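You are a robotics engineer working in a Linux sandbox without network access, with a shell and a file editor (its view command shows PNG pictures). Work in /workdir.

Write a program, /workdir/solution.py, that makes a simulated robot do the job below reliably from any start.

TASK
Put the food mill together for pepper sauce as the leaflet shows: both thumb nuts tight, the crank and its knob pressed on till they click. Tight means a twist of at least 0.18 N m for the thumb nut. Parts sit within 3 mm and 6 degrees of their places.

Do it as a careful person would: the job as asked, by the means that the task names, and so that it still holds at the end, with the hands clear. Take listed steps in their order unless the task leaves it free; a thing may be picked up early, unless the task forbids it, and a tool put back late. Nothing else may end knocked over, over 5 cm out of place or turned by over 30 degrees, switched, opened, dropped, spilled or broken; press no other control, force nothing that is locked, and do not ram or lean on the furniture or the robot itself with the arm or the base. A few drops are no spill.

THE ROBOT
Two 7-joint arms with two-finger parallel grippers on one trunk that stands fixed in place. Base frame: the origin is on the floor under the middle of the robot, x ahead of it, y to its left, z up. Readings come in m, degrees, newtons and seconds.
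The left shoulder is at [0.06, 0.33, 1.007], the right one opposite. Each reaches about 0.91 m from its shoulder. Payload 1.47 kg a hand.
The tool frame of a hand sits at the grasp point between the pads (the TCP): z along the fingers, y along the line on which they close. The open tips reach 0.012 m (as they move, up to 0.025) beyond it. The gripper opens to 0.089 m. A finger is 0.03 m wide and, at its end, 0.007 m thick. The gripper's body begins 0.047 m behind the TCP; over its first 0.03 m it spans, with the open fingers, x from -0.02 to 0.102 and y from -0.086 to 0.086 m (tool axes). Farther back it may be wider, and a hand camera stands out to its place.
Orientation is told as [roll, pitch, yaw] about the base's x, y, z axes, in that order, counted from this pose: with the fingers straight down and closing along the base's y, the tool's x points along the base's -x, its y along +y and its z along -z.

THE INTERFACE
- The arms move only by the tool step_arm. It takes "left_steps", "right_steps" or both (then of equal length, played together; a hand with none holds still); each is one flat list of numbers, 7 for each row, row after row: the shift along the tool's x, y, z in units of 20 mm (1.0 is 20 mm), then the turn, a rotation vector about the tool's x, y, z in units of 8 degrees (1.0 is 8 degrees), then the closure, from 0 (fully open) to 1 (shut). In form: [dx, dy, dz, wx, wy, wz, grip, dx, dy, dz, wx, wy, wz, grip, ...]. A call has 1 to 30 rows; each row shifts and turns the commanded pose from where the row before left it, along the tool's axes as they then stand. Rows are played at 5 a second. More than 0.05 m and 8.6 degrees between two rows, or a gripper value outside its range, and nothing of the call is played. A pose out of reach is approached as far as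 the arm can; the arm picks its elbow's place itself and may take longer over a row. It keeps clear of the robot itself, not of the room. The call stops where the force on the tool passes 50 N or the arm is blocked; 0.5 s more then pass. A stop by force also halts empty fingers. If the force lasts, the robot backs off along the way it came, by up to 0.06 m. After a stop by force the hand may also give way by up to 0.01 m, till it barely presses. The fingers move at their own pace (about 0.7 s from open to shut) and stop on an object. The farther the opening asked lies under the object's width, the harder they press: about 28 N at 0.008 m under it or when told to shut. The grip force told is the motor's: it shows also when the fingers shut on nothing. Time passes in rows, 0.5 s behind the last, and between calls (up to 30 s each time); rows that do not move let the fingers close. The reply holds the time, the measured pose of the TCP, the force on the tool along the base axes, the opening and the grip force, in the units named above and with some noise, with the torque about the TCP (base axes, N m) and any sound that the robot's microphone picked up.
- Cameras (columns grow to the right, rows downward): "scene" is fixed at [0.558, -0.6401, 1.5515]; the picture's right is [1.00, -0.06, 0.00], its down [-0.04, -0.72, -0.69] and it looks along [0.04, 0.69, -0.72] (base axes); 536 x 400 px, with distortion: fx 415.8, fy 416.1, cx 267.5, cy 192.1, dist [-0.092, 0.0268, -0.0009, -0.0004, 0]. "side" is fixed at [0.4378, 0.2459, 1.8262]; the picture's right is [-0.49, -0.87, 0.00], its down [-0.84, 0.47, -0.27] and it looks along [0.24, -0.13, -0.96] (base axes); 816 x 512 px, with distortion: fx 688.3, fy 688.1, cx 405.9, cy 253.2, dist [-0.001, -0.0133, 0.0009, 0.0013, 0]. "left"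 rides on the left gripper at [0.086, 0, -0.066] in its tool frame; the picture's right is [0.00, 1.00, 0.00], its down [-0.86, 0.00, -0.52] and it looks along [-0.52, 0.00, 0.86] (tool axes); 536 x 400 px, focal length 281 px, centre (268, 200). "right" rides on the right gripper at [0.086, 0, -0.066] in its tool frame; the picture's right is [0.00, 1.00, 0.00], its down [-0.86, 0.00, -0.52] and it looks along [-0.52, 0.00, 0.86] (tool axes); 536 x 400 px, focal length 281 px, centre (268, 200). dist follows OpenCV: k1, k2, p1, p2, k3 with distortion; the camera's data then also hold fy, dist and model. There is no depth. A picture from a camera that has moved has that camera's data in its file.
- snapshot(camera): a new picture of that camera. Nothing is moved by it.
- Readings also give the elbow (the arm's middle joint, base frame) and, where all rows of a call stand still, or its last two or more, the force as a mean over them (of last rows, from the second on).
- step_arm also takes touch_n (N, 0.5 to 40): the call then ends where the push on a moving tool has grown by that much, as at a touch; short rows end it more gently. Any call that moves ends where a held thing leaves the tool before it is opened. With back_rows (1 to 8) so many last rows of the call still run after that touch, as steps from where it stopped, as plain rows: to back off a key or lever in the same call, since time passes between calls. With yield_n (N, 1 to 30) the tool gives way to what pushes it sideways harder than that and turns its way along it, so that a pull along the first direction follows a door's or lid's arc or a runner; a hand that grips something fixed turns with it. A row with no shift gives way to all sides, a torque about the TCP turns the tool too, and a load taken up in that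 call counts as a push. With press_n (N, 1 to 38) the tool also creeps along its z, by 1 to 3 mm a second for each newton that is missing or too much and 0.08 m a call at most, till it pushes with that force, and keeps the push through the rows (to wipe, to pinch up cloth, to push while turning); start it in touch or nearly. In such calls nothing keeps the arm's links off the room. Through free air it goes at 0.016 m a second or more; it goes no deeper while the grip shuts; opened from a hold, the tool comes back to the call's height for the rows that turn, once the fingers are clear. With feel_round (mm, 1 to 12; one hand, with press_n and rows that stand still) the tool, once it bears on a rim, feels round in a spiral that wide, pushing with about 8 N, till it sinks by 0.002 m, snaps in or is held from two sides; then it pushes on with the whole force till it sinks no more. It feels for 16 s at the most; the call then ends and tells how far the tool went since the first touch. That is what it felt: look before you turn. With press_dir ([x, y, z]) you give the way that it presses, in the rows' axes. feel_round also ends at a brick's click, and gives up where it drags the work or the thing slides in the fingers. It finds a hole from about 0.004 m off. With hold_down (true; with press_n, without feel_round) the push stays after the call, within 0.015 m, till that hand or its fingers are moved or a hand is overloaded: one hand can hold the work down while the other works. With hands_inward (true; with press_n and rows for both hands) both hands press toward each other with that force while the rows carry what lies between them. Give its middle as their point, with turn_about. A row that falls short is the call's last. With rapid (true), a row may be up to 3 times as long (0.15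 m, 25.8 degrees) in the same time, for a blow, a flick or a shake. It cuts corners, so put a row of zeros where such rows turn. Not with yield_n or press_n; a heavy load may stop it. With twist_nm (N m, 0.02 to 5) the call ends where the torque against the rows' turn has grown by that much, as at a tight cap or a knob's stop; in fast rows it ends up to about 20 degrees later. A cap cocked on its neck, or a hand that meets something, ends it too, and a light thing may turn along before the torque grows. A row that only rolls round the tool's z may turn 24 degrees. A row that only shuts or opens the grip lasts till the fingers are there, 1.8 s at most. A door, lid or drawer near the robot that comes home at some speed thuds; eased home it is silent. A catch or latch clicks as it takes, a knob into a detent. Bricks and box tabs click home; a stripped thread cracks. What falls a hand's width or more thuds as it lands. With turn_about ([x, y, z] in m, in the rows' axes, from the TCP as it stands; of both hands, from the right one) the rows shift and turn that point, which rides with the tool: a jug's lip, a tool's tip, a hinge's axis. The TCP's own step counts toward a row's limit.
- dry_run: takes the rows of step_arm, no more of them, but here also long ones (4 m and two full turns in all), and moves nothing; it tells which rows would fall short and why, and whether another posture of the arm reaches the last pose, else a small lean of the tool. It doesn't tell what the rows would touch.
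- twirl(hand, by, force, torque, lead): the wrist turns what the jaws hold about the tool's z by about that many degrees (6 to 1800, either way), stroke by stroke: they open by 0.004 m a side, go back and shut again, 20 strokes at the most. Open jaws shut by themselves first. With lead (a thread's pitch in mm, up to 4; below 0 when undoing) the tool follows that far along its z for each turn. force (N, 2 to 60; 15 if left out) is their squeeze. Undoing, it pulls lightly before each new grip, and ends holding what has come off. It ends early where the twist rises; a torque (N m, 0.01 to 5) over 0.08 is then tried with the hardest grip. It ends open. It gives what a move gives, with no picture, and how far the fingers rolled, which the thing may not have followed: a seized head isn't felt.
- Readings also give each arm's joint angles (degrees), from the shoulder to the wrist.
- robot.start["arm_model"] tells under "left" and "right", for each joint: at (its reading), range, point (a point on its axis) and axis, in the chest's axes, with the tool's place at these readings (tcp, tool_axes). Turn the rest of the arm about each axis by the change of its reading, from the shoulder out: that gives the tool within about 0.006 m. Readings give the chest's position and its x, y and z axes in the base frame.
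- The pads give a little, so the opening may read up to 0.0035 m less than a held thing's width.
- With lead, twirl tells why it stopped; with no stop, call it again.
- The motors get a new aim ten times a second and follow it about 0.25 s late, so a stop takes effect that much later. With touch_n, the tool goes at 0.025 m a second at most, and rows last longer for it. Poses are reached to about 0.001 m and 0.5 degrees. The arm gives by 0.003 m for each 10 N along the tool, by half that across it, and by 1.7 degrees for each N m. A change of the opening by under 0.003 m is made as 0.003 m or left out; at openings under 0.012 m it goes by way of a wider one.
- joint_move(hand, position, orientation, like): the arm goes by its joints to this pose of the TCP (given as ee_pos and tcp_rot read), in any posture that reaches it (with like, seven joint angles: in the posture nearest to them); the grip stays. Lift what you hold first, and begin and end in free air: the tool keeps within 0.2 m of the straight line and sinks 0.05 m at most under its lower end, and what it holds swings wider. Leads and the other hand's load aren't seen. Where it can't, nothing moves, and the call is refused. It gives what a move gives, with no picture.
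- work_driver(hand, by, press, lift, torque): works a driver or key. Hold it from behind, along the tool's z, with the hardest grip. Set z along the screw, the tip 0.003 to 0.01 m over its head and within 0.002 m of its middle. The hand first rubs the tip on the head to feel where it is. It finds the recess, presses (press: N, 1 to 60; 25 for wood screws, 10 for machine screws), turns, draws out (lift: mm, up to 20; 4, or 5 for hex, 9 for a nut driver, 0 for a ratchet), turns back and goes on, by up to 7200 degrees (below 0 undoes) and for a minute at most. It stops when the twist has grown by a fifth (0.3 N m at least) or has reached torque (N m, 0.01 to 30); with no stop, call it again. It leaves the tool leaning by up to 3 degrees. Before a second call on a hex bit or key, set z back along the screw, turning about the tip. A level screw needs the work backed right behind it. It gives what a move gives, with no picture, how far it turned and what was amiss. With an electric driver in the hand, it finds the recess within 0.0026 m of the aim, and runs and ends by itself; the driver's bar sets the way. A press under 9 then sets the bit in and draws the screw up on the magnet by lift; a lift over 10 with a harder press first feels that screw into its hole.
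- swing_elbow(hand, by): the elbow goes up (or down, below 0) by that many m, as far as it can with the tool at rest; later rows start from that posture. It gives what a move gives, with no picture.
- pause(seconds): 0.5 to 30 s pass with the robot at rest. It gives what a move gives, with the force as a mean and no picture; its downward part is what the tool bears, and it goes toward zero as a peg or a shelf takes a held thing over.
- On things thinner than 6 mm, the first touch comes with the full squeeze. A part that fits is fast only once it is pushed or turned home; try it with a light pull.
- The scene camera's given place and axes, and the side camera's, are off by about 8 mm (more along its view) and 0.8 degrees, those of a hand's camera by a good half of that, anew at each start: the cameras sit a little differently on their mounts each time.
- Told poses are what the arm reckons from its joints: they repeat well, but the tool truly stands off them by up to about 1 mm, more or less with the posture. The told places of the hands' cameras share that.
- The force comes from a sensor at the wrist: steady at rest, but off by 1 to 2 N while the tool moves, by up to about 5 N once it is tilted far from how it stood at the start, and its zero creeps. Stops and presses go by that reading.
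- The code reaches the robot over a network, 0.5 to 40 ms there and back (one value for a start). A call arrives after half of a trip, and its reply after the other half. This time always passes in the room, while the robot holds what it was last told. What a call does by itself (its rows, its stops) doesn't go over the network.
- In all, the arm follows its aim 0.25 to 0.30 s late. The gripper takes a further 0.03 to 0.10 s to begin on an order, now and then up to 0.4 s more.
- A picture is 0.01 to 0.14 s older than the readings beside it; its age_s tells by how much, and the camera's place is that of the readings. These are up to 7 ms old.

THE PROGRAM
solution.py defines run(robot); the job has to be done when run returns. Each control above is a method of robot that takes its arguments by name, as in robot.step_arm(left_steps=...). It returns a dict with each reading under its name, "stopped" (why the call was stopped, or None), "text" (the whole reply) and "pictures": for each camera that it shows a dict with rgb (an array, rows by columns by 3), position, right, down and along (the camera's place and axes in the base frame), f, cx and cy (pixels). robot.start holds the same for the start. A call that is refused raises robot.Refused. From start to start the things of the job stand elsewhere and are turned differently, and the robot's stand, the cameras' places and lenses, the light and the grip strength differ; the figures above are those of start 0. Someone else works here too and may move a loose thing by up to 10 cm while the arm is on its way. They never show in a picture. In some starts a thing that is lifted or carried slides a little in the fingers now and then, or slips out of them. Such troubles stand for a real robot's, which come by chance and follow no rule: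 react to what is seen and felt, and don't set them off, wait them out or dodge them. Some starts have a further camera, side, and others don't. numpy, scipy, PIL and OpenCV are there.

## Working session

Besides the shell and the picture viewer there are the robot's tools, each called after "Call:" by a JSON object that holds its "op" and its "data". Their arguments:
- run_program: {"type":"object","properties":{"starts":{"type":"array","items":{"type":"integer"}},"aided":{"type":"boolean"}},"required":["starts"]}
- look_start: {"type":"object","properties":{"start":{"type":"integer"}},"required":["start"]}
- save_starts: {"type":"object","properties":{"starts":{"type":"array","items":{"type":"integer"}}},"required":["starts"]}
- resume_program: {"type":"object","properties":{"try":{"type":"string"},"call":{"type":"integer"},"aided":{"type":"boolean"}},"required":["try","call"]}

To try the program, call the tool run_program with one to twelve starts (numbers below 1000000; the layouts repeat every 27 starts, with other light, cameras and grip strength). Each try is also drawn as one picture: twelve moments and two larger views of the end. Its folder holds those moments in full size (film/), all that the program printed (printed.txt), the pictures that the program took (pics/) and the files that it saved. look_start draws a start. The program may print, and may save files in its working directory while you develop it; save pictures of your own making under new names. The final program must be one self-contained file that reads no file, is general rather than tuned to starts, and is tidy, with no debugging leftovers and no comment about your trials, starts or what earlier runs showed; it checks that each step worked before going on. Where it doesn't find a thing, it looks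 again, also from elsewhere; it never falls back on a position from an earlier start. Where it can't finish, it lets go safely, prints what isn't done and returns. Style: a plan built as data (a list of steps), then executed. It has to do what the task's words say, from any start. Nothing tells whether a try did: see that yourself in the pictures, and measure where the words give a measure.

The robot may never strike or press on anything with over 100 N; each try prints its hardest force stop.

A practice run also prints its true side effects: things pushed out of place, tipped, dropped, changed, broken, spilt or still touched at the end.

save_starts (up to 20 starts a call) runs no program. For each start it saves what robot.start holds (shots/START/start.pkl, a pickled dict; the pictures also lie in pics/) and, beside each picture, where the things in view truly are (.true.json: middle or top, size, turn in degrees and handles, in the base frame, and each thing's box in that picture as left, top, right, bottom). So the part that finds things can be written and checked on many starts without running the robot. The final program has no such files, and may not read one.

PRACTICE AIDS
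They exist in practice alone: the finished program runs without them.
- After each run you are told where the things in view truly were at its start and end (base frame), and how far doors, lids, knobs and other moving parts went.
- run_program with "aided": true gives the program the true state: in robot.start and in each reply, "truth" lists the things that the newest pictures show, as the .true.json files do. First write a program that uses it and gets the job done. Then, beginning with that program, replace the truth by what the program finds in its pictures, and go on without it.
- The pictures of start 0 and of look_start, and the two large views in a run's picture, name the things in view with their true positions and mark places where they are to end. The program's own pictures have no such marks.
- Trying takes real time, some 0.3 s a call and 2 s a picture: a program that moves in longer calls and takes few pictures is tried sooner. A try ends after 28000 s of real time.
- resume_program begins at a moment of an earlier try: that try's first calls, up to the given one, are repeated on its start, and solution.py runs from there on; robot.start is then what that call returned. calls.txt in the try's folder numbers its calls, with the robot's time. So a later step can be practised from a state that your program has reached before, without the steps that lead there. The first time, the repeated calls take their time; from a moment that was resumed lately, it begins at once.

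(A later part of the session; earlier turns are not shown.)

```bash
cd /workdir && cat src/a_geom.py src/b_vision.py
```

```text
"""Put the food mill together: sieve disc, paddle, sleeve, cross bar, thumb nuts, crank, knob.

The parts are found by fitting their outlines to the edges in the hand cameras' pictures.
Lengths are in m and angles in degrees, except that shapes are drawn in mm.
"""
import itertools
from contextlib import suppress
from dataclasses import dataclass, replace
from functools import lru_cache

import cv2
import numpy as np
from numpy.linalg import inv, norm
from scipy.ndimage import maximum_filter1d
from scipy.spatial.transform import Rotation

MM = 1e-3
UP = np.array([0.0, 0.0, 1.0])


# ---------------------------------------------------------------- geometry

def unit(v):
    return v / np.maximum(norm(v, axis=-1, keepdims=True), 1e-12)


def wrap(angle, period=360.0):
    return (angle + period / 2) % period - period / 2


def heading(v):
    return np.degrees(np.arctan2(v[1], v[0]))


def shift(p):
    pose = np.eye(4)
    pose[:3, 3] = p
    return pose


def spin(rotvec):
    pose = np.eye(4)
    pose[:3, :3] = cv2.Rodrigues(np.radians(np.asarray(rotvec, float)))[0]
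    return pose


def yaw(angle):
    return spin(UP * angle)


def raised(pose, height):
    return shift(UP * height) @ pose


def about(point, motion):
    """The motion, carried out round a point rather than round the origin."""
    return shift(point) @ motion @ shift(-np.asarray(point))


def apply(pose, points):
    return np.asarray(points) @ pose[:3, :3].T + pose[:3, 3]


def rotvec(pose):
    return Rotation.from_matrix(pose[:3, :3]).as_rotvec(degrees=True)


def lean(pose):
    """Angle between a pose's z axis and the vertical."""
    return np.degrees(np.arccos(np.clip(pose[2, 2], -1, 1)))


def apart(a, b):
    return norm(a[:3, 3] - b[:3, 3])


def angle_between(a, b):
    return norm(rotvec(inv(a) @ b))


def lattice(*spans):
    """All points of a grid, each axis given as (first, last, step)."""
    axes = [np.arange(first, last + step / 2, step) for first, last, step in spans]
    return np.stack(np.meshgrid(*axes), -1).reshape(-1, len(spans))


def between(a, b, step, turn):
    """Poses on the straight way from a to b, at most step and turn apart; the last one is b."""
    w = rotvec(inv(a) @ b)
    n = int(max(apart(a, b) / step, norm(w) / turn)) + 1
    return [shift((b - a)[:3, 3] * i / n) @ a @ spin(w * i / n) for i in range(1, n + 1)]


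# ---------------------------------------------------------------- shapes
# A solid is a stack of rings of points, in mm.

def lathe(profile, x=0.0, sides=32):
    a = np.arange(sides) * 2 * np.pi / sides
    return np.array([np.c_[x + r * np.cos(a), r * np.sin(a), np.full(sides, z)] for r, z in profile])


def capped(rings):
    rings = np.array(rings, float)
    ends = np.broadcast_to(rings[[0, -1]].mean(1, keepdims=True), rings[:2].shape)
    return np.concatenate([ends[:1], rings, ends[1:]])


def box(x0, x1, y0, y1, z0, z1):
    return capped([[(x0, y0, z), (x1, y0, z), (x1, y1, z), (x0, y1, z)] for z in (z0, z1)])


def peg(radius, z0, z1, bevel, x=0.0):
    return lathe([(0, z0), (radius, z0), (radius, z1 - bevel), (radius - bevel, z1), (0, z1)], x, 24)


def plate(half, y0, y1, z0, z1, corner):
    arc = np.radians([0, 30, 60, 90])
    side = [(half, z0)] + [(half + corner * (np.cos(a) - 1), z1 + corner * (np.sin(a) - 1)) for a in arc]
    outline = side + [(-x, z) for x, z in side[::-1]]
    return capped([[(x, y, z) for x, z in outline] for y in (y0, y1)])


class Shape:
    """Solids as one mesh, which tells the edges that show from a given eye point."""

    def __init__(self, *solids):
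        self.solids = solids
        quads, edges, neighbours, count = [], [], [], 0
        for solid in solids:
            here = np.asarray(solid) * MM
            ahead = np.roll(here, -1, 1)
            grid = np.stack([here[:-1], ahead[:-1], ahead[1:], here[1:]], 2)
            q = grid.reshape(-1, 4, 3)
            index = count + np.arange(len(q)).reshape(grid.shape[:2])
            count += len(q)
            quads.append(q if np.sum(self._area(q) * q.mean(1)) > 0 else q[:, ::-1])
            edges += [np.stack(pair, 2).reshape(-1, 2, 3)
                      for pair in ((here[1:-1], ahead[1:-1]), (here[:-1], here[1:]))]
            neighbours += [np.stack(pair, 2).reshape(-1, 2)
                           for pair in ((index[:-1], index[1:]), (index, np.roll(index, 1, 1)))]
        self.quads, self.edges, self.neighbours = map(np.concatenate, (quads, edges, neighbours))
        self.normals, self.middles = unit(self._area(self.quads)), self.quads.mean(1)
        self.sharp = self.normals[self.neighbours].prod(1).sum(1) < 0.8
        self.lengths = norm(self.edges[:, 1] - self.edges[:, 0], axis=1)
        self.corners = np.unique(self.quads.reshape(-1, 3), axis=0)

    @staticmethod
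    def _area(quads):
        return np.cross(quads[:, 2] - quads[:, 0], quads[:, 3] - quads[:, 1]) / 2

    def _facing(self, eye):
        return np.sum(self.normals * (eye - self.middles), 1) > 0

    def outline(self, eye, spacing):
        """Evenly spaced points on the visible silhouettes and creases, with the edges' directions."""
        facing = self._facing(eye)[self.neighbours]
        shown = np.flatnonzero((facing[:, 0] != facing[:, 1]) | (self.sharp & facing[:, 0]))
        run = np.cumsum(self.lengths[shown])
        at = np.arange(spacing / 2, run[-1], spacing)
        i = np.searchsorted(run, at)
        ends = self.edges[shown[i]]
        along = unit(ends[:, 1] - ends[:, 0])
        points = ends[:, 1] - along * (run[i] - at)[:, None]
        seen = ~self.hides(eye, points)
        return points[seen], along[seen]

    def hides(self, eye, points):
        """Which of the points lie behind this shape."""
        q = self.quads[self._facing(eye)] - eye
        triangles = np.concatenate([q[:, :3], q[:, [0, 2, 3]]])
        sides = np.cross(triangles[:, [1, 2, 0]], triangles[:, [2, 0, 1]])
        volume = np.sum(sides[:, 0] * triangles[:, 0], 1)
        real = np.abs(volume) > 1e-13
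        sides = (sides[real] / volume[real, None, None]).astype(np.float32)
        a, b, c = (sides[:, k] @ (points - eye).T.astype(np.float32) for k in range(3))
        return np.any((a > -1e-5) & (b > -1e-5) & (c > -1e-5) & (a + b + c > 1.006), 0)

    @lru_cache(maxsize=None)
    def skin(self, spacing):
        """Points that cover the surface, about spacing apart."""
        points = []
        for a, b, c, d in self.quads:
            u = np.linspace(0, 1, int(max(norm(b - a), norm(c - d)) / spacing) + 2)[:, None, None]
            v = np.linspace(0, 1, int(max(norm(d - a), norm(c - b)) / spacing) + 2)[None, :, None]
            points.append(((a + (b - a) * u) * (1 - v) + (d + (c - d) * u) * v).reshape(-1, 3))
        points = np.concatenate(points)
        return points[np.unique(np.round(points / spacing), axis=0, return_index=True)[1]]


STUD_X, EAR_Z, CRANK_PIN_X = 96.3, 130.8, 63.8


def bowl_shape():
    wall = lathe([(44, 57.3), (54.5, 57.3), (84, 129), (87.1, 129), (87.1, 129.8), (82.4, 129.8),
                  (52.3, 59.3), (44, 59.3), (44, 57.3)], sides=64)
    solids = [wall, box(-12.2, 12.2, 99.5, 183.6, 115, 126)]
    for side in (1, -1):
        solids += [box(side * 84.7, side * 110, -13, 13, 127.5, EAR_Z), peg(2.6, 129, 149.5, 1, side * STUD_X)]
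    leg = capped([lathe([(3.4, z)], x, 12)[0] for x, z in ((100, 7), (88.2, 69), (73, 88))])
    foot = lathe([(0, 0), (5.7, 0), (7.7, 2.5), (7.7, 8.5), (5, 14), (0, 14)], 100, 12)
    return Shape(*solids, *(apply(yaw(a), s) for a in (45, 135, 225, 315) for s in (leg, foot)))


def paddle_shape():
    section = np.array([(10, 0, 0), (47.9, 0, 0), (47.9, 0, 2), (10, 0, 2)])
    blades = [capped([apply(yaw(start + 84.3 * u), section + UP * 17.6 * u) for u in np.linspace(0, 1, 9)])
              for start in (0, 120, 240)]
    return Shape(lathe([(0, 0), (11, 0), (11, 45.3), (5, 45.3), (5, 116.5), (3.5, 118), (0, 118)], sides=24), *blades)


def bar_shape():
    holes = [lathe([(0, -0.01), (3.5, -0.01), (3.5, 9.81), (0, 9.81)], x, 24) for x in (STUD_X, -STUD_X)]
    boss = lathe([(5.7, 1), (12, 1), (12, 17), (5.7, 17), (5.7, 1)])
    return Shape(box(-109.8, 109.8, -12.9, 12.9, 0, 9.8), boss, *holes)


@dataclass(frozen=True)
class Kind:
    """What a part looks like and where it is gripped. Its origin is on its axis, at its foot."""
    shape: Shape
    width: float = 0.0              # across the place of the grip
    band: tuple = None              # heights over its foot between which it has that width
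    low: float = 0.0                # height over its foot down to which the fingers go
    repeat: int = 0                 # turn after which it looks the same; 0 if it is round
    tint: tuple = None              # how its red, green and blue differ from grey
    tumbles: tuple = ()             # other ways to lie: how far it is tipped over, and toward which of its sides
    reversible: bool = False        # its two ends are alike
    azimuths: range = range(0, 360, 15)     # of the grip, round its axis
    offsets: tuple = (0.0,)                 # of the grip, along its x axis

    @property
    def height(self):
        return self.shape.corners[:, 2].max()

    def extent(self, pose):
        """Heights of its lowest and its highest point."""
        heights = apply(pose, self.shape.corners)[:, 2]
        return heights.min(), heights.max()

    def period(self, pose):
        """Turn about the vertical after which it looks the same; 0 if it always does."""
        return self.repeat if abs(pose[2, 2]) > 0.95 else 360

    def alike(self, pose):
        """Poses in which it looks the same as in this one."""
        ends = [pose]
        if self.reversible and lean(pose) > 45:
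            ends.append(pose @ about(UP * self.height / 2, spin([180, 0, 0])))
        return [end @ yaw(turn) for end in ends for turn in range(0, 360, self.repeat or 15)]


BOWL = Kind(bowl_shape(), width=0.026, band=(0.1275, 0.1308), low=0.11, repeat=360,
            azimuths=range(0, 360, 180), offsets=(-0.1085, 0.1085))
DISC = Kind(Shape(lathe([(0, 0), (50.9, 0), (50.9, 2.6), (0, 2.6)], sides=48), peg(5, 1, 23, 1.5)),
            width=0.010, band=(0.005, 0.0215), low=0.0055)
PADDLE = Kind(paddle_shape(), width=0.010, band=(0.050, 0.116), low=0.085, repeat=120, tumbles=((110, -5),))
SLEEVE = Kind(Shape(lathe([(6.5, 0), (10.5, 0), (10.5, 22), (6.5, 22), (6.5, 0)])),
              width=0.021, band=(0, 0.022), low=0.004, tint=(-0.6, -0.2, 0.8), tumbles=((90, 0),), reversible=True)
BAR = Kind(bar_shape(), width=0.026, band=(0, 0.0098), low=0.002, repeat=180,
           azimuths=range(0, 360, 180), offsets=tuple(x * MM for x in range(-96, 97, 12)))
NUT = Kind(Shape(lathe([(3, 1.5), (4.5, 0), (7.5, 0), (7.5, 4.8), (13.15, 4.8), (13.15, 15.9), (3, 15.9), (3, 1.5)])),
           width=0.0265, band=(0.0048, 0.0159), low=0.003, tint=(0.55, 0.25, -0.8),
           tumbles=((38, 0), (90, 0), (180, 0)))
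CRANK_ARM = box(8, 72.2, -6.3, 6.3, 0, 4.7)
CRANK = Kind(Shape(peg(11.5, 0, 22.8, 1.5), CRANK_ARM, peg(4, 1, 22.6, 1, CRANK_PIN_X)),
             width=0.023, band=(0.0065, 0.0213), low=0.007, repeat=360, tumbles=((90, 86), (90, -86), (180, 0)))
KNOB = Kind(Shape(lathe([(0, 1), (5.6, 1), (5.6, 0), (12.4, 0), (12.4, 21.6), (14.2, 27), (11.7, 35.3), (3, 38.7),
                         (0, 38.7)])),
            width=0.029, band=(0.025, 0.029), low=0.010, tint=(0.8, -0.35, -0.45),
            tumbles=((86, 0), (157, 0), (180, 0)))
BOWL_WITH_BAR = replace(BOWL, shape=Shape(*BOWL.shape.solids, *(solid + UP * EAR_Z for solid in BAR.shape.solids)))


def tip_reach(opening):
    """How far the finger tips lie beyond the TCP: their links swing forward as they shut."""
    return np.sqrt(0.055 ** 2 - (opening / 2 - 0.00894) ** 2) - 0.030


@lru_cache(maxsize=None)
def finger_shape(opening):
    """Pads, backing plates and ribs of both fingers, in the tool frame."""
    y, z = opening / 2 / MM, tip_reach(opening) / MM
    plates = [(14.6, 0.1, 2.25, -37.8, -0.6, 2.45), (15.7, 2.25, 7.2, -39, 0.9, 3.7), (7.7, 6.2, 14.1, -38, -8.55, 3.3)]
    return Shape(*(plate(half, side * (y + y0), side * (y + y1), z + z0, z + z1, corner)
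                   for side in (1, -1) for half, y0, y1, z0, z1, corner in plates))


def finger_cover(opening):
    """The fingers and their links with a margin: what lies behind this counts as hidden."""
    y, z = opening / 2 / MM, tip_reach(opening) / MM
    blocks = [(16.5, -0.8, 8.5, z - 60, z + 1.5), (10, 0, 15.5, z - 70, z - 8), (20, -3, 40, -80, z - 45)]
    return Shape(*(box(-half, half, side * (y + y0), side * (y + y1), z0, z1)
                   for side in (1, -1) for half, y0, y1, z0, z1 in blocks))


@lru_cache(maxsize=None)
def hand_skin(opening):
    """Points on the whole gripper, in the tool frame: fingers, knuckles, body and camera."""
    y, z, knuckle = opening / 2 / MM, tip_reach(opening) / MM, 54 + 0.4 * opening / MM
    pairs = [(15, y + 2, y + 7, z - 40, z - 0.5), (8, y + 7, y + 14, z - 40, z - 9),
             (14, y + 2, y + 33, z - 70, z - 40), (14, 20, knuckle, -90, z - 58)]
    fingers = [box(-half, half, side * y0, side * y1, z0, z1) for side in (1, -1) for half, y0, y1, z0, z1 in pairs]
    body = [box(-28, 28, -51, 51, -95, -44), box(-38, 38, -49, 49, -185, -95),
            box(-57, -30, -20, 20, -123, -85), box(30, 110, -13, 13, -130, -64)]
    return np.concatenate([Shape(*fingers).skin(0.006), Shape(*body).skin(0.009)])


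WRIST = Shape(box(-50, 50, -125, 125, -300, -185))
# ---------------------------------------------------------------- seeing

NOMINAL_MOUNT = shift([0.0865, 0, -0.0663]) @ spin([0, -31.14, 0]) @ yaw(90)
EDGE_BINS = 12


class View:
    """A hand camera's picture, with the tool's pose and the opening at which it was taken."""

    def __init__(self, picture, opening, mount):
        told = shift(picture["position"])
        told[:3, :3] = Rotation.from_matrix(np.transpose([picture[k] for k in ("right", "down", "along")])).as_matrix()
        self.tool = told @ inv(NOMINAL_MOUNT)
        self.camera = self.tool @ mount
        self.opening, self.fingers = opening, (finger_cover(opening), self.tool)
        self.focal, self.centre = picture["f"], np.array([picture["cx"], picture["cy"]]) - 0.5
        self.image = cv2.GaussianBlur(np.asarray(picture["rgb"], np.float32), (0, 0), 0.6)
        self.size = np.array(self.image.shape[1::-1])
        self._edge_maps = {}

    def pixels(self, points):
        local = apply(inv(self.camera), points)
        return local[..., :2] / np.maximum(local[..., 2:], 1e-3) * self.focal + self.centre

    def shows(self, points, others=()):
        """Which points lie in the picture and are not hidden by others (shape, pose)."""
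        uv = self.pixels(points)
        seen = np.all((uv > 4) & (uv < self.size - 5), axis=1)
        for shape, pose in others:
            if seen.any():
                back = inv(pose)
                seen[seen] = ~shape.hides(apply(back, self.camera[:3, 3]), apply(back, points[seen]))
        return seen

    def sample(self, uv):
        uv = uv.astype(np.float32)
        return cv2.remap(self.image, uv[..., 0], uv[..., 1], cv2.INTER_CUBIC, borderMode=cv2.BORDER_REPLICATE)

    def nearest_edges(self, uv, normals, reach):
        """For each pixel: the offset along its normal to the likeliest edge, and that edge's weight (0 to 1)."""
        offsets = np.arange(-reach - 1, reach + 1.01, 0.5)
        line = uv[:, None] + offsets[None, :, None] * normals[:, None]
        sideways = (normals[:, ::-1] * [1, -1])[:, None]
        before, on, after = (self.sample(line + k * sideways) for k in (-1, 0, 1))
        profile = (before + on + after) / 3
        across = norm(profile[:, 2:] - profile[:, :-2], axis=2)
        along = norm(after - before, axis=2)[:, 2:-2] / 2
        a, b, c, offsets = across[:, :-2], across[:, 1:-1], across[:, 2:], offsets[2:-2]
        peak = (b >= a) & (b > c) & (b > 2 * along)
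        best = np.argmax(peak * np.sqrt(b) * np.exp(-(offsets / reach) ** 2), 1)
        a, b, c, peak = (x[np.arange(len(best)), best] for x in (a, b, c, peak))
        fine = peak * 0.25 * (a - c) / np.minimum(a - 2 * b + c, -1e-6)
        return offsets[best] + fine, peak * np.clip((b - 4) / 8, 0, 1)

    def edge_map(self, tolerance):
        """By direction and pixel: how surely an edge of that direction lies within tolerance pixels."""
        if tolerance not in self._edge_maps:
            gx, gy = (cv2.Sobel(self.image, -1, *order, scale=1 / 8) for order in ((1, 0), (0, 1)))
            xx, yy, xy = (gx * gx).sum(2), (gy * gy).sum(2), (gx * gy).sum(2)
            strength = np.sqrt(xx + yy)
            sure = np.clip((strength - 4) / 8, 0, 1) * (strength > 0.7 * cv2.dilate(strength, np.ones((3, 3))))
            direction = np.degrees(np.arctan2(2 * xy, xx - yy)) / 2 + 90
            disc = cv2.getStructuringElement(cv2.MORPH_ELLIPSE, (2 * tolerance + 1,) * 2)
            layers = [sure * (np.abs(wrap(direction - k * 180 / EDGE_BINS, 180)) < 16) for k in range(EDGE_BINS)]
            widened = [cv2.blur(cv2.dilate(layer, disc), (3, 3)) for layer in layers]
            self._edge_maps[tolerance] = np.array(widened, np.float16)
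        return self._edge_maps[tolerance]

    def covered(self, things):
        """Mask of the pixels that these things (shape, pose) cover, and of the picture's border."""
        mask = np.ones(self.image.shape[:2], np.uint8)
        mask[1:-1, 1:-1] = 0
        for shape, pose in things:
            quads = apply(pose, shape.quads)
            in_front = ((quads - self.camera[:3, 3]) @ self.camera[:3, 2]).min(1) > 0.005
            for quad in np.round(self.pixels(quads[in_front])).astype(np.int32):
                cv2.fillConvexPoly(mask, quad, 1)
        return cv2.dilate(mask, np.ones((3, 3))) > 0

    def rate(self, points, directions, offsets, hidden, tolerance):
        """For each offset: the share of the outline, shifted by it, that meets edges of the right direction."""
        edges, scores = self.edge_map(tolerance), np.zeros(len(offsets))
        alive = np.arange(len(offsets))
        for every in (max(len(points) // 12, 1), 1):
            placed = points[::every] + offsets[alive, None]
            uv = self.pixels(placed)
            d = self.pixels(placed + MM * directions[::every]) - uv
            layer = np.round(np.arctan2(d[..., 1], d[..., 0]) * EDGE_BINS / np.pi).astype(int) % EDGE_BINS
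            u, v = np.moveaxis(np.clip(np.round(uv), 0, self.size - 1).astype(int), -1, 0)
            scores[alive] = np.where(hidden[v, u], 0.25, edges[layer, v, u]).mean(1, dtype=float)
            alive = alive[scores[alive] >= min(0.4, 0.7 * scores.max())]
        return scores

    def has_tint(self, points, tint):
        """Whether a fair share of these points differ from the picture's colour in the way given."""
        colours = self.sample(self.pixels(points)[None])[0] / np.median(self.image[::8, ::8], (0, 1))
        chroma = colours / np.maximum(colours.mean(1, keepdims=True), 1e-6) - 1
        return np.mean((norm(chroma, axis=1) > 0.12) & (unit(chroma) @ unit(np.array(tint)) > 0.85)) > 0.3


@dataclass
class Match:
    pose: np.ndarray = None
    quality: float = 0.0    # share of the visible outline that lies on edges
    shown: float = 0.0      # share of the outline that is visible
    length: float = 0.0     # of the visible outline

    @property
    def support(self):
        """By how much more of the outline lies on edges than off them."""
        return (2 * self.quality - 1) * self.length


def fit(shape, pose, view, slack, others=(), reaches=(4, 3, 2, 1.5), axes=np.eye(4)):
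    """Move a shape from pose until its outline lies on the picture's edges.

    slack is how far it is expected to move: mm along, then degrees about, the x, y and z of axes.
    """
    slack = np.asarray(slack, float)
    free, basis, state, start = slack > 0, axes[:3, :3], np.zeros(6), pose
    stiffness = np.diag(1 / slack[free] ** 2)
    for reach in reaches:
        eye = apply(inv(pose), view.camera[:3, 3])
        spacing = 3 * norm(eye - shape.middles.mean(0)) / view.focal
        points, directions = shape.outline(eye, spacing)
        points, directions = apply(pose, points), directions @ pose[:3, :3].T
        margin = np.cross(directions, points - view.camera[:3, 3]) * 2 / view.focal
        seen = view.shows(np.r_[points + margin, points - margin], others).reshape(2, -1).all(0)
        if seen.sum() < 8:
            return Match(pose)
        points, directions = points[seen], directions[seen]
        uv = view.pixels(points)
        normals = unit(view.pixels(points + 0.1 * MM * directions) - uv)[:, ::-1] * [1, -1]
        gaps, weights = view.nearest_edges(uv, normals, reach)
        moves = [MM * axis for axis in basis.T] + [np.radians(np.cross(axis, points - pose[:3, 3])) for axis in basis.T]
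        slopes = np.stack([100 * np.sum((view.pixels(points + move / 100) - uv) * normals, 1) for move in moves], 1)
        slopes, step = slopes[:, free], np.zeros(free.sum())
        for scale in np.geomspace(1.5 * reach, reach / 2.5, 5):
            weighted = slopes.T * weights / (1 + ((gaps - slopes @ step) / scale) ** 2) ** 2
            step = np.linalg.solve(weighted @ slopes + stiffness, weighted @ gaps - stiffness @ state[free])
        state[free] += step
        pose = shift(basis @ state[:3] * MM) @ about(start[:3, 3], spin(basis @ state[3:])) @ start
    return Match(pose, np.mean(weights * (np.abs(gaps - slopes @ step) < 1)), seen.mean(), seen.sum() * spacing)


def camera_mount(view):
    """Where the camera truly sits on the tool, told by where the fingers show in its picture."""
    fingers = finger_shape(view.opening)
    points, directions = fingers.outline(apply(inv(view.tool), view.camera[:3, 3]), 4 * MM)
    offsets = lattice((-14, 14, 1), (-14, 14, 1), (-27, 27, 1.5)) * MM @ view.camera[:3, :3].T
    scores = view.rate(apply(view.tool, points), directions @ view.tool[:3, :3].T, offsets, view.covered([]), 2)
    matches = [fit(fingers, shift(offsets[i]) @ view.tool, view, (9, 9, 9, 1, 1, 1), reaches=(4, 3, 2, 2, 1.5, 1.5))
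               for i in np.argsort(-scores)[:6]]
    best = max(matches, key=lambda match: match.quality)
    return Match(inv(best.pose) @ view.camera, best.quality)


def search(shape, rests, places, view, others, count, spacing):
    """The likeliest poses of a shape that lies in one of rests (poses at the origin) at one of places.

    spacing is that of the points on its outline; poses that differ by less count as one.
    """
    hidden, found = view.covered(others), []
    for rest in rests:
        points, directions = shape.outline(apply(inv(rest), view.camera[:3, 3] - places.mean(0)), spacing)
        scores = view.rate(apply(rest, points), directions @ rest[:3, :3].T, places, hidden, 3)
        found += [(scores[i], shift(places[i]) @ rest) for i in np.argsort(-scores)[:40] if scores[i] > 0.3]
    picked = []
    for _, pose in sorted(found, key=lambda item: -item[0]):
        if len(picked) == count:
            break
        if all(apart(pose, other) > 2 * spacing or angle_between(pose, other) > 20 for other in picked):
            picked.append(pose)
    return picked
```

```bash
cd /workdir && cat src/c_arm.py src/d_scene.py
```

```text
# ---------------------------------------------------------------- moving

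FULL_OPENING = 0.0888
TOOL_AT_ZERO = np.diag([-1.0, 1, -1, 1])
ELBOW_UP = [0, 10, 0, 100, 0, 60, 0]
UPPER_ARM, FOREARM, WRIST_OFFSET, WRIST_TO_TCP = 0.2977, 0.3511, 0.076, 0.2468


class Trouble(Exception):
    """Something didn't go as it should."""


class DeadEnd(Trouble):
    """Trouble that another attempt won't mend."""


def attitude(azimuth, tilt):
    """Fingers down and leaning toward azimuth by tilt, with the camera on that side."""
    return yaw(azimuth) @ spin([0, -tilt, 0]) @ np.diag([1.0, -1, -1, 1])


def tilt_of(tool):
    return np.degrees(np.arctan2(tool[2, 0], -tool[2, 2]))


class Arm:
    """One arm with its gripper and camera, and the part that it holds."""

    def __init__(self, robot, side):
        self.robot, self.side = robot, side
        self.shoulder = np.add(robot.start["chest position"], robot.start["arm_model"][side]["point"][0])
        self.home = shift(self.shoulder * [1, 1.25, 1] + [0.44, 0, 0.03]) @ attitude(0, 10)
        self.mount = None
        self.closure = 0.0
        self.load, self.load_in_tool = None, None
        self._read(robot.start)
        self.aim = self.pose

    @property
    def pace(self):
        """Length of a row in free air."""
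        return 0.02 if self.load else 0.035

    def _read(self, reply):
        pose = shift(reply[f"{self.side}_ee_pos"])
        pose[:3, :3] = Rotation.from_euler("xyz", reply[f"{self.side}_tcp_rot"], degrees=True).as_matrix()
        self.pose = pose @ TOOL_AT_ZERO
        self.opening = reply[f"{self.side}_width"]
        self.force = np.array(reply[f"{self.side}_wrist_force"])
        self.twist = reply[f"{self.side}_moment"][2]
        self.wound_up = abs(reply[f"{self.side}_joint angles"][0]) > 120
        self.stopped = reply["stopped"]
        heard = " ".join(line for line in reply["text"].splitlines() if line.startswith("heard"))
        self.heard_click = "snap" in heard or "click" in heard
        if self.stopped:
            self.aim = self.pose
        if self.load:
            self._check_load()

    def _check_load(self):
        part = self.load
        part.pose = self.pose @ self.load_in_tool
        if self.opening < 0.7 * part.kind.width:
            self.load = None
            part.lose()
            raise Trouble(f"the {part.name} slipped out of the fingers")

    def strain(self, pose):
        """How awkward a pose of the tool is for this arm; infinite if it is out of reach."""
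        x, y, z = (self.shoulder - pose[:3, 3]) @ pose[:3, :3]
        out, up = np.hypot(x, y) - WRIST_OFFSET, -z - WRIST_TO_TCP
        stretch, roll = np.hypot(out, up), abs(heading([-x, y]))
        if not 0.2 < stretch < UPPER_ARM + FOREARM - 0.004 or roll > 135:
            return np.inf
        to_elbow = np.degrees(np.arccos((FOREARM ** 2 + stretch ** 2 - UPPER_ARM ** 2) / (2 * FOREARM * stretch)))
        if heading([up, out]) - to_elbow < 25:      # the wrist would straighten and flip over
            return np.inf
        return (roll / 70) ** 2 + max(stretch - 0.615, 0) / 0.015

    def within_reach(self, place, azimuth, tilt):
        """The tool's pose at a place, with the tilt nearest to the given one that the arm can take there."""
        changes = sorted(range(-60, 61, 3), key=abs)
        poses = (shift(place) @ attitude(azimuth, tilt + change) for change in changes)
        return next((pose for pose in poses if self.strain(pose) < np.inf), shift(place) @ attitude(azimuth, tilt))

    def bulk(self):
        """Points on the gripper and its load, in the tool frame."""
        if not self.load:
            return hand_skin(0.0)
        return np.r_[hand_skin(self.load.kind.width), apply(self.load_in_tool, self.load.kind.shape.skin(0.003))]

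    def unfold(self):
        """Go to the home pose by the joints, elbow up, if the robot finds a way."""
        angles = Rotation.from_matrix((self.home @ TOOL_AT_ZERO)[:3, :3]).as_euler("xyz", degrees=True)
        with suppress(self.robot.Refused):
            self._read(self.robot.joint_move(hand=self.side, position=self.home[:3, 3].tolist(),
                                             orientation=angles.tolist(), like=ELBOW_UP))
        self.aim = self.pose

    def follow(self, poses, **options):
        """Play one row for each pose, going on from the last aim. Tells whether the call was stopped."""
        rows = []
        for pose in poses:
            step = inv(self.aim) @ pose
            move, turn = np.round(step[:3, 3], 4), np.round(rotvec(step), 2)
            self.aim = self.aim @ shift(move) @ spin(turn)
            rows.append([*(move / 0.02), *(turn / 8), self.closure])
        for first in range(0, len(rows), 30):
            steps = {f"{self.side}_steps": np.ravel(rows[first:first + 30]).tolist()}
            self._read(self.robot.step_arm(**steps, **options))
            if self.stopped:
                return True
        return False

    def move(self, *goals, within=0.002):
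        """Go through free air by way of these poses, and make sure of the last one."""
        for _ in range(3):
            self.aim = self.pose
            way = [pose for a, b in zip((self.pose, *goals), goals) for pose in between(a, b, self.pace, 8)]
            if self.follow(way + [goals[-1]]):
                raise Trouble(f"the {self.side} arm was stopped: {self.stopped}")
            goals = goals[-1:]
            if apart(self.pose, goals[0]) < within and angle_between(self.pose, goals[0]) < 1:
                return
        if apart(self.pose, goals[0]) > 0.005 or angle_between(self.pose, goals[0]) > 3:
            raise Trouble(f"the {self.side} arm doesn't reach its aim")

    def feel(self, *goals, force):
        """Go slowly by way of these poses until something pushes back. Tells whether it did."""
        self.aim = self.pose
        way = [pose for a, b in zip((self.pose, *goals), goals) for pose in between(a, b, 0.004, 2)]
        return self.follow(way, touch_n=force)

    def set_opening(self, opening):
        closure = float(np.clip(1 - opening / FULL_OPENING, 0, 1))
        if closure != self.closure:
            self.closure = closure
            self.follow([self.aim])

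    def look(self):
        """Take a picture. The first one also tells how the camera sits on the tool."""
        picture = self.robot.snapshot(camera=self.side)["pictures"][self.side]
        if self.mount is None:
            mount = camera_mount(View(picture, self.opening, NOMINAL_MOUNT))
            if mount.quality < 0.4:
                raise Trouble(f"the {self.side} camera doesn't show its fingers clearly")
            self.mount = mount.pose
        return View(picture, self.opening, self.mount)
# ---------------------------------------------------------------- where the parts are

TABLE = 0.74
AREA_X, AREA_Y = (0.50, 0.92), (-0.45, 0.53)    # the mill's share of the table
TABLE_Y = (-0.80, 0.80)
CLUTTER = 0.09                  # height allowed for other people's things beside that share
# The least quality of a match: where it is expected, elsewhere in the mill's share, among other people's things.
TRACKED, FOUND, CERTAIN = 0.4, 0.55, 0.78


@dataclass(eq=False)
class Part:
    name: str
    kind: Kind
    pose: np.ndarray = None     # None while its place isn't known
    fitted: bool = False        # it belongs to the mill and moves with the bowl
    sunk: float = 0.0           # how far it has been screwed or pressed down
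    clicked: bool = False
    strayed: bool = False       # it may lie anywhere, and any way up
    last_seen: tuple = (np.mean(AREA_X), np.mean(AREA_Y))

    def sink(self, depth):
        self.pose, self.sunk = raised(self.pose, self.sunk - depth), depth

    def lose(self):
        self.last_seen, self.pose, self.fitted, self.strayed = tuple(self.pose[:2, 3]), None, False, True


def on_table(kind, pose):
    return raised(pose, TABLE - kind.extent(pose)[0])


def settled(kind, pose):
    """The pose into which a part falls when it is let go on the table in this one."""
    rest = min([0, *(tipped for tipped, _ in kind.tumbles)], key=lambda tipped: abs(tipped - lean(pose)))
    fall = spin(unit(np.cross(UP, pose[:3, 2])) * (rest - lean(pose)))
    return on_table(kind, about(apply(pose, UP * kind.height / 2), fall) @ pose)


class Relief:
    """The heights of some parts over the table, widened sideways by a margin."""
    CELL = 0.002
    CORNER, SIZE = np.array([0.2, -0.9]), np.array([500, 900])

    def __init__(self, parts, margin, clutter=CLUTTER):
        heights = np.full(self.SIZE, TABLE + clutter, np.float32)
        heights[:, slice(*self._cells(np.c_[AREA_X, AREA_Y])[1])] = TABLE
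        for part in parts:
            points = apply(part.pose, part.kind.shape.skin(0.003))
            np.maximum.at(heights, self._cells(points), points[:, 2])
        across = 2 * round(margin / self.CELL) + 1
        self.heights = cv2.dilate(heights, cv2.getStructuringElement(cv2.MORPH_ELLIPSE, (across, across)))

    def _cells(self, points):
        return tuple(np.clip((points[:, :2] - self.CORNER) / self.CELL, 0, self.SIZE - 1).astype(int).T)

    def clearance(self, points):
        """How far the points could sink before one of them meets something; below 0 if one has."""
        return np.min(points[:, 2] - self.heights[self._cells(points)])


class Scene:
    """The parts, and what the pictures tell of their poses."""

    def __init__(self, kinds):
        self.parts = {name: Part(name, kind) for name, kind in kinds.items()}
        self.bowl = self.parts["bowl"]
        self.bowl.fitted = True

    def known(self, but=None):
        return [part for part in self.parts.values() if part.pose is not None and part is not but]

    def top(self, but=None):
        """Height of the highest thing on the table."""
        return max([TABLE + BOWL.height, *(part.kind.extent(part.pose)[1] for part in self.known(but))])

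    def others(self, part, view):
        return [view.fingers] + [(other.kind.shape, other.pose) for other in self.known(but=part)]

    def share_shown(self, part, view):
        """How much of a part's outline a picture shows if the part is where it is thought to be."""
        points, _ = part.kind.shape.outline(apply(inv(part.pose), view.camera[:3, 3]), 3 * MM)
        return view.shows(apply(part.pose, points), self.others(part, view)).mean()

    def _could_be(self, part, view, match):
        """Whether what matches has the part's colour, and is neither its twin nor a stranger's thing."""
        pose = match.pose
        if match.quality < (0.25 if AREA_Y[0] < pose[1, 3] < AREA_Y[1] else CERTAIN):
            return False
        if any(other.kind is part.kind and apart(other.pose, pose) < 0.02 for other in self.known(but=part)):
            return False
        if part.kind.tint is None:
            return True
        points = apply(pose, part.kind.shape.skin(0.003))
        points = points[view.shows(points, self.others(part, view))]
        return len(points) > 0 and view.has_tint(points, part.kind.tint)

    def _near(self, part, view, guess, turns, slack, axes=np.eye(4)):
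        """The best match near a guess, shifted along the x and y of axes and turned about their z."""
        shape, others = part.kind.shape, self.others(part, view)
        step = 2 * apart(guess, view.camera) / view.focal
        places = guess[:3, 3] + lattice((-0.012, 0.012, step), (-0.012, 0.012, step), (0, 0, 1)) @ axes[:3, :3].T
        rests = [spin(axes[:3, 2] * turn) @ shift(-guess[:3, 3]) @ guess for turn in turns]
        spacing = np.ptp(shape.corners, axis=0).max() / 60 + MM
        guesses = [guess, *search(shape, rests, places, view, [view.fingers], 2, spacing)]
        matches = [fit(shape, pose, view, slack, others, axes=axes) for pose in guesses]
        return max((match for match in matches if match.shown > 0.1), default=Match(),
                   key=lambda match: match.quality + 0.07 * (match is matches[0]))

    def _level(self, part, view, guess, span):
        """The best match near a guess and at its height, turned by up to span either way."""
        turning = part.kind.period(guess) > 0
        turns = np.arange(-span, span + 1, 3) if turning else [0]
        return self._near(part, view, guess, turns, (5, 5, 0.2, 0, 0, 5 * turning))

    def _anywhere(self, part, views):
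        """The best match on all the table that these pictures show."""
        kind, finds = part.kind, []
        size = np.ptp(kind.shape.corners, axis=0).max()
        for view, (tipped, side) in itertools.product(views, [(0, 0), *(kind.tumbles if part.strayed else ())]):
            lying = raised(on_table(kind, spin([0, tipped, 0]) @ yaw(-side)), -TABLE)
            period, others = kind.period(lying), self.others(part, view)
            step = 3.3 * max(view.camera[2, 3] - TABLE, 0.15) / view.focal
            places = lattice((*AREA_X, step), (*(TABLE_Y if part.strayed else AREA_Y), step), (TABLE, TABLE, 1))
            rests = [yaw(turn) @ lying for turn in np.arange(0, max(period, 1), min(0.9 / size, 15))]
            for guess in search(kind.shape, rests, places[view.shows(places)], view, others, 6, size / 12):
                match = fit(kind.shape, guess, view, (8, 8, 0.2, 0, 0, 8 * (period > 0)), others)
                if match.shown > 0.5 and self._could_be(part, view, match):
                    finds.append((match, view))
        if not finds:
            return Match()
        match, view = max(finds, key=lambda find: find[0].support)
        return self._level(part, view, match.pose, kind.repeat / 2 or 9)

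    @staticmethod
    def _accept(part, match, least):
        if match.quality >= least:
            part.pose = match.pose
        return match.quality >= least

    def spot(self, part, views):
        """Search the whole table for a part. Tells whether it was found."""
        return self._accept(part, self._anywhere(part, views), FOUND)

    def spot_fitted(self, part, view, seat):
        """Search for a part at its seat. Tells whether it was found."""
        match = self._level(part, view, seat, part.kind.repeat / 2)
        part.fitted = (self._could_be(part, view, match) and apart(match.pose, seat) < 0.004
                       and self._accept(part, match, FOUND))
        return part.fitted

    def track_loose(self, part, view):
        """Correct the pose of a part on the table. Tells whether it is still about there."""
        match = self._level(part, view, part.pose, part.kind.repeat / 2 or 24)
        if part.strayed:
            other = self._anywhere(part, [view])
            if other.quality >= FOUND and other.support > 1.1 * match.support:
                match = other
                match.pose = min(part.kind.alike(other.pose), key=lambda pose: angle_between(pose, part.pose))
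        return self._accept(part, match, TRACKED)

    def review(self, view):
        """Follow up the loose parts that a picture should show, and that have been moved."""
        for part in self.known():
            if not part.fitted and self.share_shown(part, view) > 0.8:
                if self._level(part, view, part.pose, 3).quality < TRACKED:
                    self.spot(part, [view])

    def track_fitted(self, part, view):
        """Correct the pose of a part on the mill. Tells whether it shows there."""
        match = self._level(part, view, part.pose, 9)
        return match.quality > 0 and apart(match.pose, part.pose) < 0.007 and self._accept(part, match, TRACKED)

    def track_held(self, arm, view):
        """Correct how a part lies in the fingers, where it can slide and swing between the pads."""
        part, axes = arm.load, np.eye(4)
        guess = view.tool @ arm.load_in_tool
        across = unit(np.cross(view.tool[:3, 1], guess[:3, 2]))
        axes[:3, :3] = np.c_[np.cross(across, view.tool[:3, 1]), across, view.tool[:3, 1]]
        match = self._near(part, view, guess, range(-9, 10, 3), (3, 3, 0.3, 2 * (part.kind.repeat > 0), 0, 2), axes)
        if not self._accept(part, match, TRACKED):
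            raise Trouble(f"the {part.name} doesn't show between the fingers")
        arm.load_in_tool = inv(arm.pose) @ part.pose

    def move_mill(self, pose):
        """Give the bowl a new pose, along with all that is fitted to it."""
        motion = pose @ inv(self.bowl.pose)
        for part in self.known():
            if part.fitted:
                part.pose = motion @ part.pose

    def _bare_mill(self):
        """A scene of the bowl alone; the bar, once it is on, counts as a piece of it."""
        bare = Scene({"bowl": BOWL_WITH_BAR if self.parts["cross bar"].fitted else BOWL})
        bare.bowl.pose = on_table(BOWL, self.bowl.pose)
        return bare

    def track_mill(self, view):
        """Correct the pose of the bowl and of all that is fitted to it. False if the picture shows that it is gone."""
        scene = self._bare_mill()
        scene.parts.update({p.name: p for p in self.known(but=self.bowl) if not (p.fitted and p.kind is BAR)})
        if scene.share_shown(scene.bowl, view) < 0.15:
            return True
        match = scene._level(scene.bowl, view, scene.bowl.pose, 6)
        if match.quality >= TRACKED:
            self.move_mill(match.pose)
        return match.quality >= TRACKED

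    def spot_mill(self, view):
        """Search the whole table for the bowl with all that is fitted to it. Tells whether it was found."""
        scene = self._bare_mill()
        found = scene.spot(scene.bowl, [view])
        if found:
            self.move_mill(scene.bowl.pose)
        return found
```

```bash
cd /workdir && cat src/e_grips.py
```

```text
# ---------------------------------------------------------------- choosing grips

SPARE = 0.014       # by which the fingers open wider than a part
HEADROOM = 0.015    # under a hand and its load on their way
TILTS = range(0, 41, 5)
ALL_TILTS = range(-35, 61, 5)


def placed(kind, tool, floors, avoid=()):
    """Shift the tool, in a part's frame, so that the pads bear on as much of the part as they can.

    The fingers stay over all floors, each given by its upward direction and its height, and off the points
    to avoid. None if they get no hold.
    """
    axes, tip = tool[:3, :3], tip_reach(kind.width)
    line = np.linspace(*kind.band, 12)[:, None] * UP
    spots = lattice((-0.03, 0.03, MM), (0, 0, 1), (tip - 0.03, tip + 0.02, MM / 2))
    places = line.mean(0) - spots @ axes.T
    on_pad = (line - places[:, None]) @ axes
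    depth = np.clip(np.minimum(0.0146 - np.abs(on_pad[..., 0]), tip - on_pad[..., 2]), 0, 0.004)
    for up, height in floors:
        depth[places @ up + np.min(finger_shape(kind.width).corners @ axes.T @ up) < height] = -1
    for point in avoid:
        x, _, z = ((point - places) @ axes).T
        depth[(np.abs(x) < 0.018) & (z < tip + 0.003)] = -1
    best = np.argmax(depth.mean(1) - 0.03 * norm(spots - [0, 0, tip - 0.016], axis=1))
    return shift(places[best] - tool[:3, 3]) @ tool if depth[best].max() > 0.003 else None


@lru_cache(maxsize=None)
def grip(kind, azimuth, tilt, offset=0.0):
    """The tool's pose in the frame of an upright part that it holds."""
    if azimuth or offset:
        return shift([offset, 0, 0]) @ yaw(azimuth) @ grip(kind, 0, tilt)
    return placed(kind, attitude(0, tilt), [(UP, kind.low)])


def poke(azimuth, tilt):
    """The tool's pose when the lowest spot of its shut fingers is at the origin."""
    corners = apply(attitude(azimuth, tilt), finger_shape(0.0).corners)
    return shift(-corners[corners[:, 2] < corners[:, 2].min() + 0.3 * MM].mean(0)) @ attitude(azimuth, tilt)


def clear_of(part, tool, gap):
    """The tool's pose, raised until the fingers are by a gap higher than the part."""
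    tips = apply(tool, finger_shape(part.kind.width).corners)[:, 2].min()
    return raised(tool, part.kind.extent(part.pose)[1] + gap - tips)


@dataclass
class Carry:
    cost: float
    arm: Arm
    grip: np.ndarray
    goal: np.ndarray
    detour: bool = False    # the goal is on the table


def cheapest(carries):
    return sorted((carry for carry in carries if carry.cost < np.inf), key=lambda carry: carry.cost)


class Planner:
    """Chooses the arm and the grip for handling a part, within reach and clear of all other parts."""

    def __init__(self, scene, arms, part):
        self.arms, self.part, self.kind = arms, part, part.kind
        others = scene.known(but=part)
        self.tight, self.roomy, self.wide = Relief(others, 0.004, 0), Relief(others, 0.01), Relief(others, 0.03)
        self.loose = [other for other in others if not other.fitted]
        self.ceiling = scene.top(but=part) + HEADROOM

    def cost(self, arm, tool, opening, foot):
        """Of bringing the tool down to a pose from above; foot is the height of what it carries there."""
        strain = max(arm.strain(tool), arm.strain(raised(tool, max(self.ceiling - foot, 0.02))))
        if strain == np.inf:
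            return strain
        hand = apply(tool, np.r_[hand_skin(opening), WRIST.skin(0.02)] if lean(tool) < 139 else hand_skin(opening))
        if self.tight.clearance(hand) < 0:
            return np.inf
        return strain + 2 * (self.roomy.clearance(hand) < 0)

    def grip_cost(self, arm, pose, hold):
        return self.cost(arm, pose @ hold, self.kind.width + SPARE, pose[2, 3])

    def carry(self, start, goal, twist=0, tilts=TILTS):
        """The best way to take the upright part from start to goal and to twist it there, if there is one."""
        kind, options = self.kind, []
        for arm, tilt, offset in itertools.product(self.arms, tilts, kind.offsets):
            holds = [grip(kind, azimuth, tilt, offset) for azimuth in kind.azimuths]
            picks = cheapest(Carry(self.grip_cost(arm, start, hold), arm, hold, start) for hold in holds)
            for pick, end in itertools.product(picks if kind.repeat else picks[:1], kind.alike(goal)):
                put = max(self.grip_cost(arm, end @ yaw(-turn), pick.grip) for turn in {0, twist})
                ease = abs(tilt - 15) / 15 + abs(offset) / 0.015 + angle_between(start, end) / 120
                options.append(Carry(pick.cost + put + ease, arm, pick.grip, end))
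        return next(iter(cheapest(options)), None)

    def free_poses(self, pose):
        """Poses, the same way up as this one, at which the part has room on the table; the nearest first."""
        places = lattice((0.58, 0.79, 0.03), (-0.36, 0.42, 0.03), (0, 0, 1))
        pose = on_table(self.kind, pose)
        middle = apply(pose, self.kind.shape.skin(0.009)).mean(0) * [1, 1, 0]
        for place in sorted(places, key=lambda place: norm(place - [max(middle[0], 0.67), middle[1], 0])):
            for turn in sorted(range(-180, 180, 15), key=abs) if self.kind.period(pose) else (0,):
                there = shift(place) @ yaw(turn) @ shift(-middle) @ pose
                points = apply(there, self.kind.shape.skin(0.009))
                if points[:, 0].min() > AREA_X[0] + 0.03 and self.wide.clearance(points) > -MM:
                    yield there

    def set_downs(self, arm, hold, pose):
        """Ways to put the part down on the table, held as given and the same way up as in this pose."""
        for goal in self.free_poses(pose):
            fingers = apply(goal @ hold, finger_shape(self.kind.width).corners)
            goal = raised(goal, max(TABLE + 0.002 - fingers[:, 2].min(), 0))
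            cost = self.grip_cost(arm, goal, hold)
            if cost < 4:
                yield Carry(cost, arm, hold, goal, detour=True)

    def relay(self, goal, twist):
        """A way to take the part to a place on the table from which it can be taken to goal."""
        start = self.part.pose
        for pose in self.free_poses(start) if self.carry(start, start, tilts=ALL_TILTS) else ():
            onward = self.carry(pose, goal, twist)
            first = onward and onward.cost < 5 and self.carry(start, pose, tilts=ALL_TILTS)
            if first:
                return replace(first, detour=True)
        return None

    def tippings(self, start, angle):
        """Ways to pick the part up from start and to tip it toward upright by an angle, or so nearly that it falls."""
        kind, options = self.kind, []

        def floor(pose, clear):
            return pose[2, :3], np.min(kind.shape.corners @ pose[2, :3]) + clear

        along = heading(start[:3, 2] if lean(start) < 170 else start[:3, 0])
        for azimuth, turn in itertools.product(along + np.arange(0, 360, 15), {angle, -angle}):
            hinge = (inv(start) @ attitude(azimuth, 0))[:3, 1]
            tipped = attitude(0, turn) @ inv(attitude(azimuth, 0)) @ start
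            astride = kind is CRANK and abs(hinge[1]) > 0.99 and tipped[2, 0] > -0.1    # of the crank's arm
            across = abs(hinge[2]) < 0.05 and (kind is not CRANK or abs(hinge[0]) > 0.99 or astride)
            if not across or abs(lean(start) - angle - lean(tipped)) > 4:
                continue
            for tilt in ALL_TILTS:
                last_tilt = np.clip(tilt + turn, ALL_TILTS[0], ALL_TILTS[-1])
                short, tool = abs(tilt + turn - last_tilt), inv(start) @ attitude(azimuth, tilt)
                end = attitude(azimuth, last_tilt) @ inv(tool)
                end[:3, 3] = start[:3, 3]
                floors = [floor(start, 0.002), floor(end, -0.003)]
                if kind is PADDLE:
                    floors.append((UP, kind.band[0]))
                avoid = CRANK_ARM.reshape(-1, 3) * MM if kind is CRANK and not astride else ()
                hold = placed(kind, tool, floors, avoid) if short <= 25 else None
                for arm in self.arms if hold is not None else ():
                    options.append(Carry(self.grip_cost(arm, start, hold) + short / 10, arm, hold, end))
        return cheapest(options)

    def righting(self):
        """A way to turn a fallen part a quarter nearer to upright, or else to lay it so that this can be done."""
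        start = self.part.pose
        angle = lean(start) if lean(start) < 135 else 90
        for now in (angle, 0):
            for pick in self.tippings(start, now)[:8]:
                for carry in self.set_downs(pick.arm, pick.grip, pick.goal):
                    if now or self.tippings(on_table(self.kind, carry.goal), angle):
                        return carry
        return None

    def slides(self, goals):
        """Ways to slide the bowl, held by an ear, to those of the goals to which its way over the table is free."""
        start, loose = self.part.pose, Relief(self.loose, 0.004)
        holds = [grip(BOWL, *how) for how in itertools.product(BOWL.azimuths, TILTS, BOWL.offsets)]
        picks = cheapest(Carry(self.cost(arm, start @ hold, BOWL.width + SPARE, TABLE + BOWL.low), arm, hold, start)
                         for arm, hold in itertools.product(self.arms, holds))
        for goal in goals:
            lifted = raised(goal, self.ceiling - TABLE - BOWL.low)
            for carry in cheapest(Carry(pick.cost + pick.arm.strain(lifted @ pick.grip), pick.arm, pick.grip, goal)
                                  for pick in picks)[:1]:
                bulk = np.r_[BOWL.shape.skin(0.006), apply(carry.grip, hand_skin(BOWL.width))]
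                swept = np.concatenate([apply(pose, bulk) for pose in between(start, goal, 0.01, 5)])
                if swept[:, 0].min() > AREA_X[0] + 0.025 and loose.clearance(swept) > -0.003:
                    yield carry

    def strokes(self):
        """Arm, tilt, first azimuth and length of the longest strokes by which the part can be turned clockwise."""
        place, options = shift(self.part.pose[:3, 3]), []
        for arm, tilt in itertools.product(self.arms, TILTS):
            ahead = 15 * round(heading(place[:3, 3] - arm.shoulder) / 15)
            for half in range(0, 121, 15):
                if max(self.grip_cost(arm, place, grip(self.kind, ahead + a, tilt)) for a in (half, -half)) == np.inf:
                    break
                if half >= 30:
                    options.append((2 * half - 2 * tilt, arm, tilt, ahead + half, 2 * half))
        if not options:
            raise DeadEnd(f"no arm can turn the {self.part.name}")
        return max(options, key=lambda option: option[0])[1:]

    def push(self):
        """The arm, and its tool's pose from the part's foot, with which to push on the part's top."""
        top, options = shift(self.part.pose[:3, 3] + UP * self.kind.height), []
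        for arm, tilt, azimuth in itertools.product(self.arms, TILTS, range(-30, 91, 15)):
            cost = self.cost(arm, top @ poke(azimuth, tilt), 0.0, top[2, 3])
            options.append((cost + abs(tilt - 10) / 15 - azimuth / 45, arm, poke(azimuth, tilt)))
        cost, arm, tool = min(options, key=lambda option: option[0])
        if cost == np.inf:
            raise DeadEnd(f"no arm can push on the {self.part.name}")
        return arm, raised(tool, self.kind.height)
```

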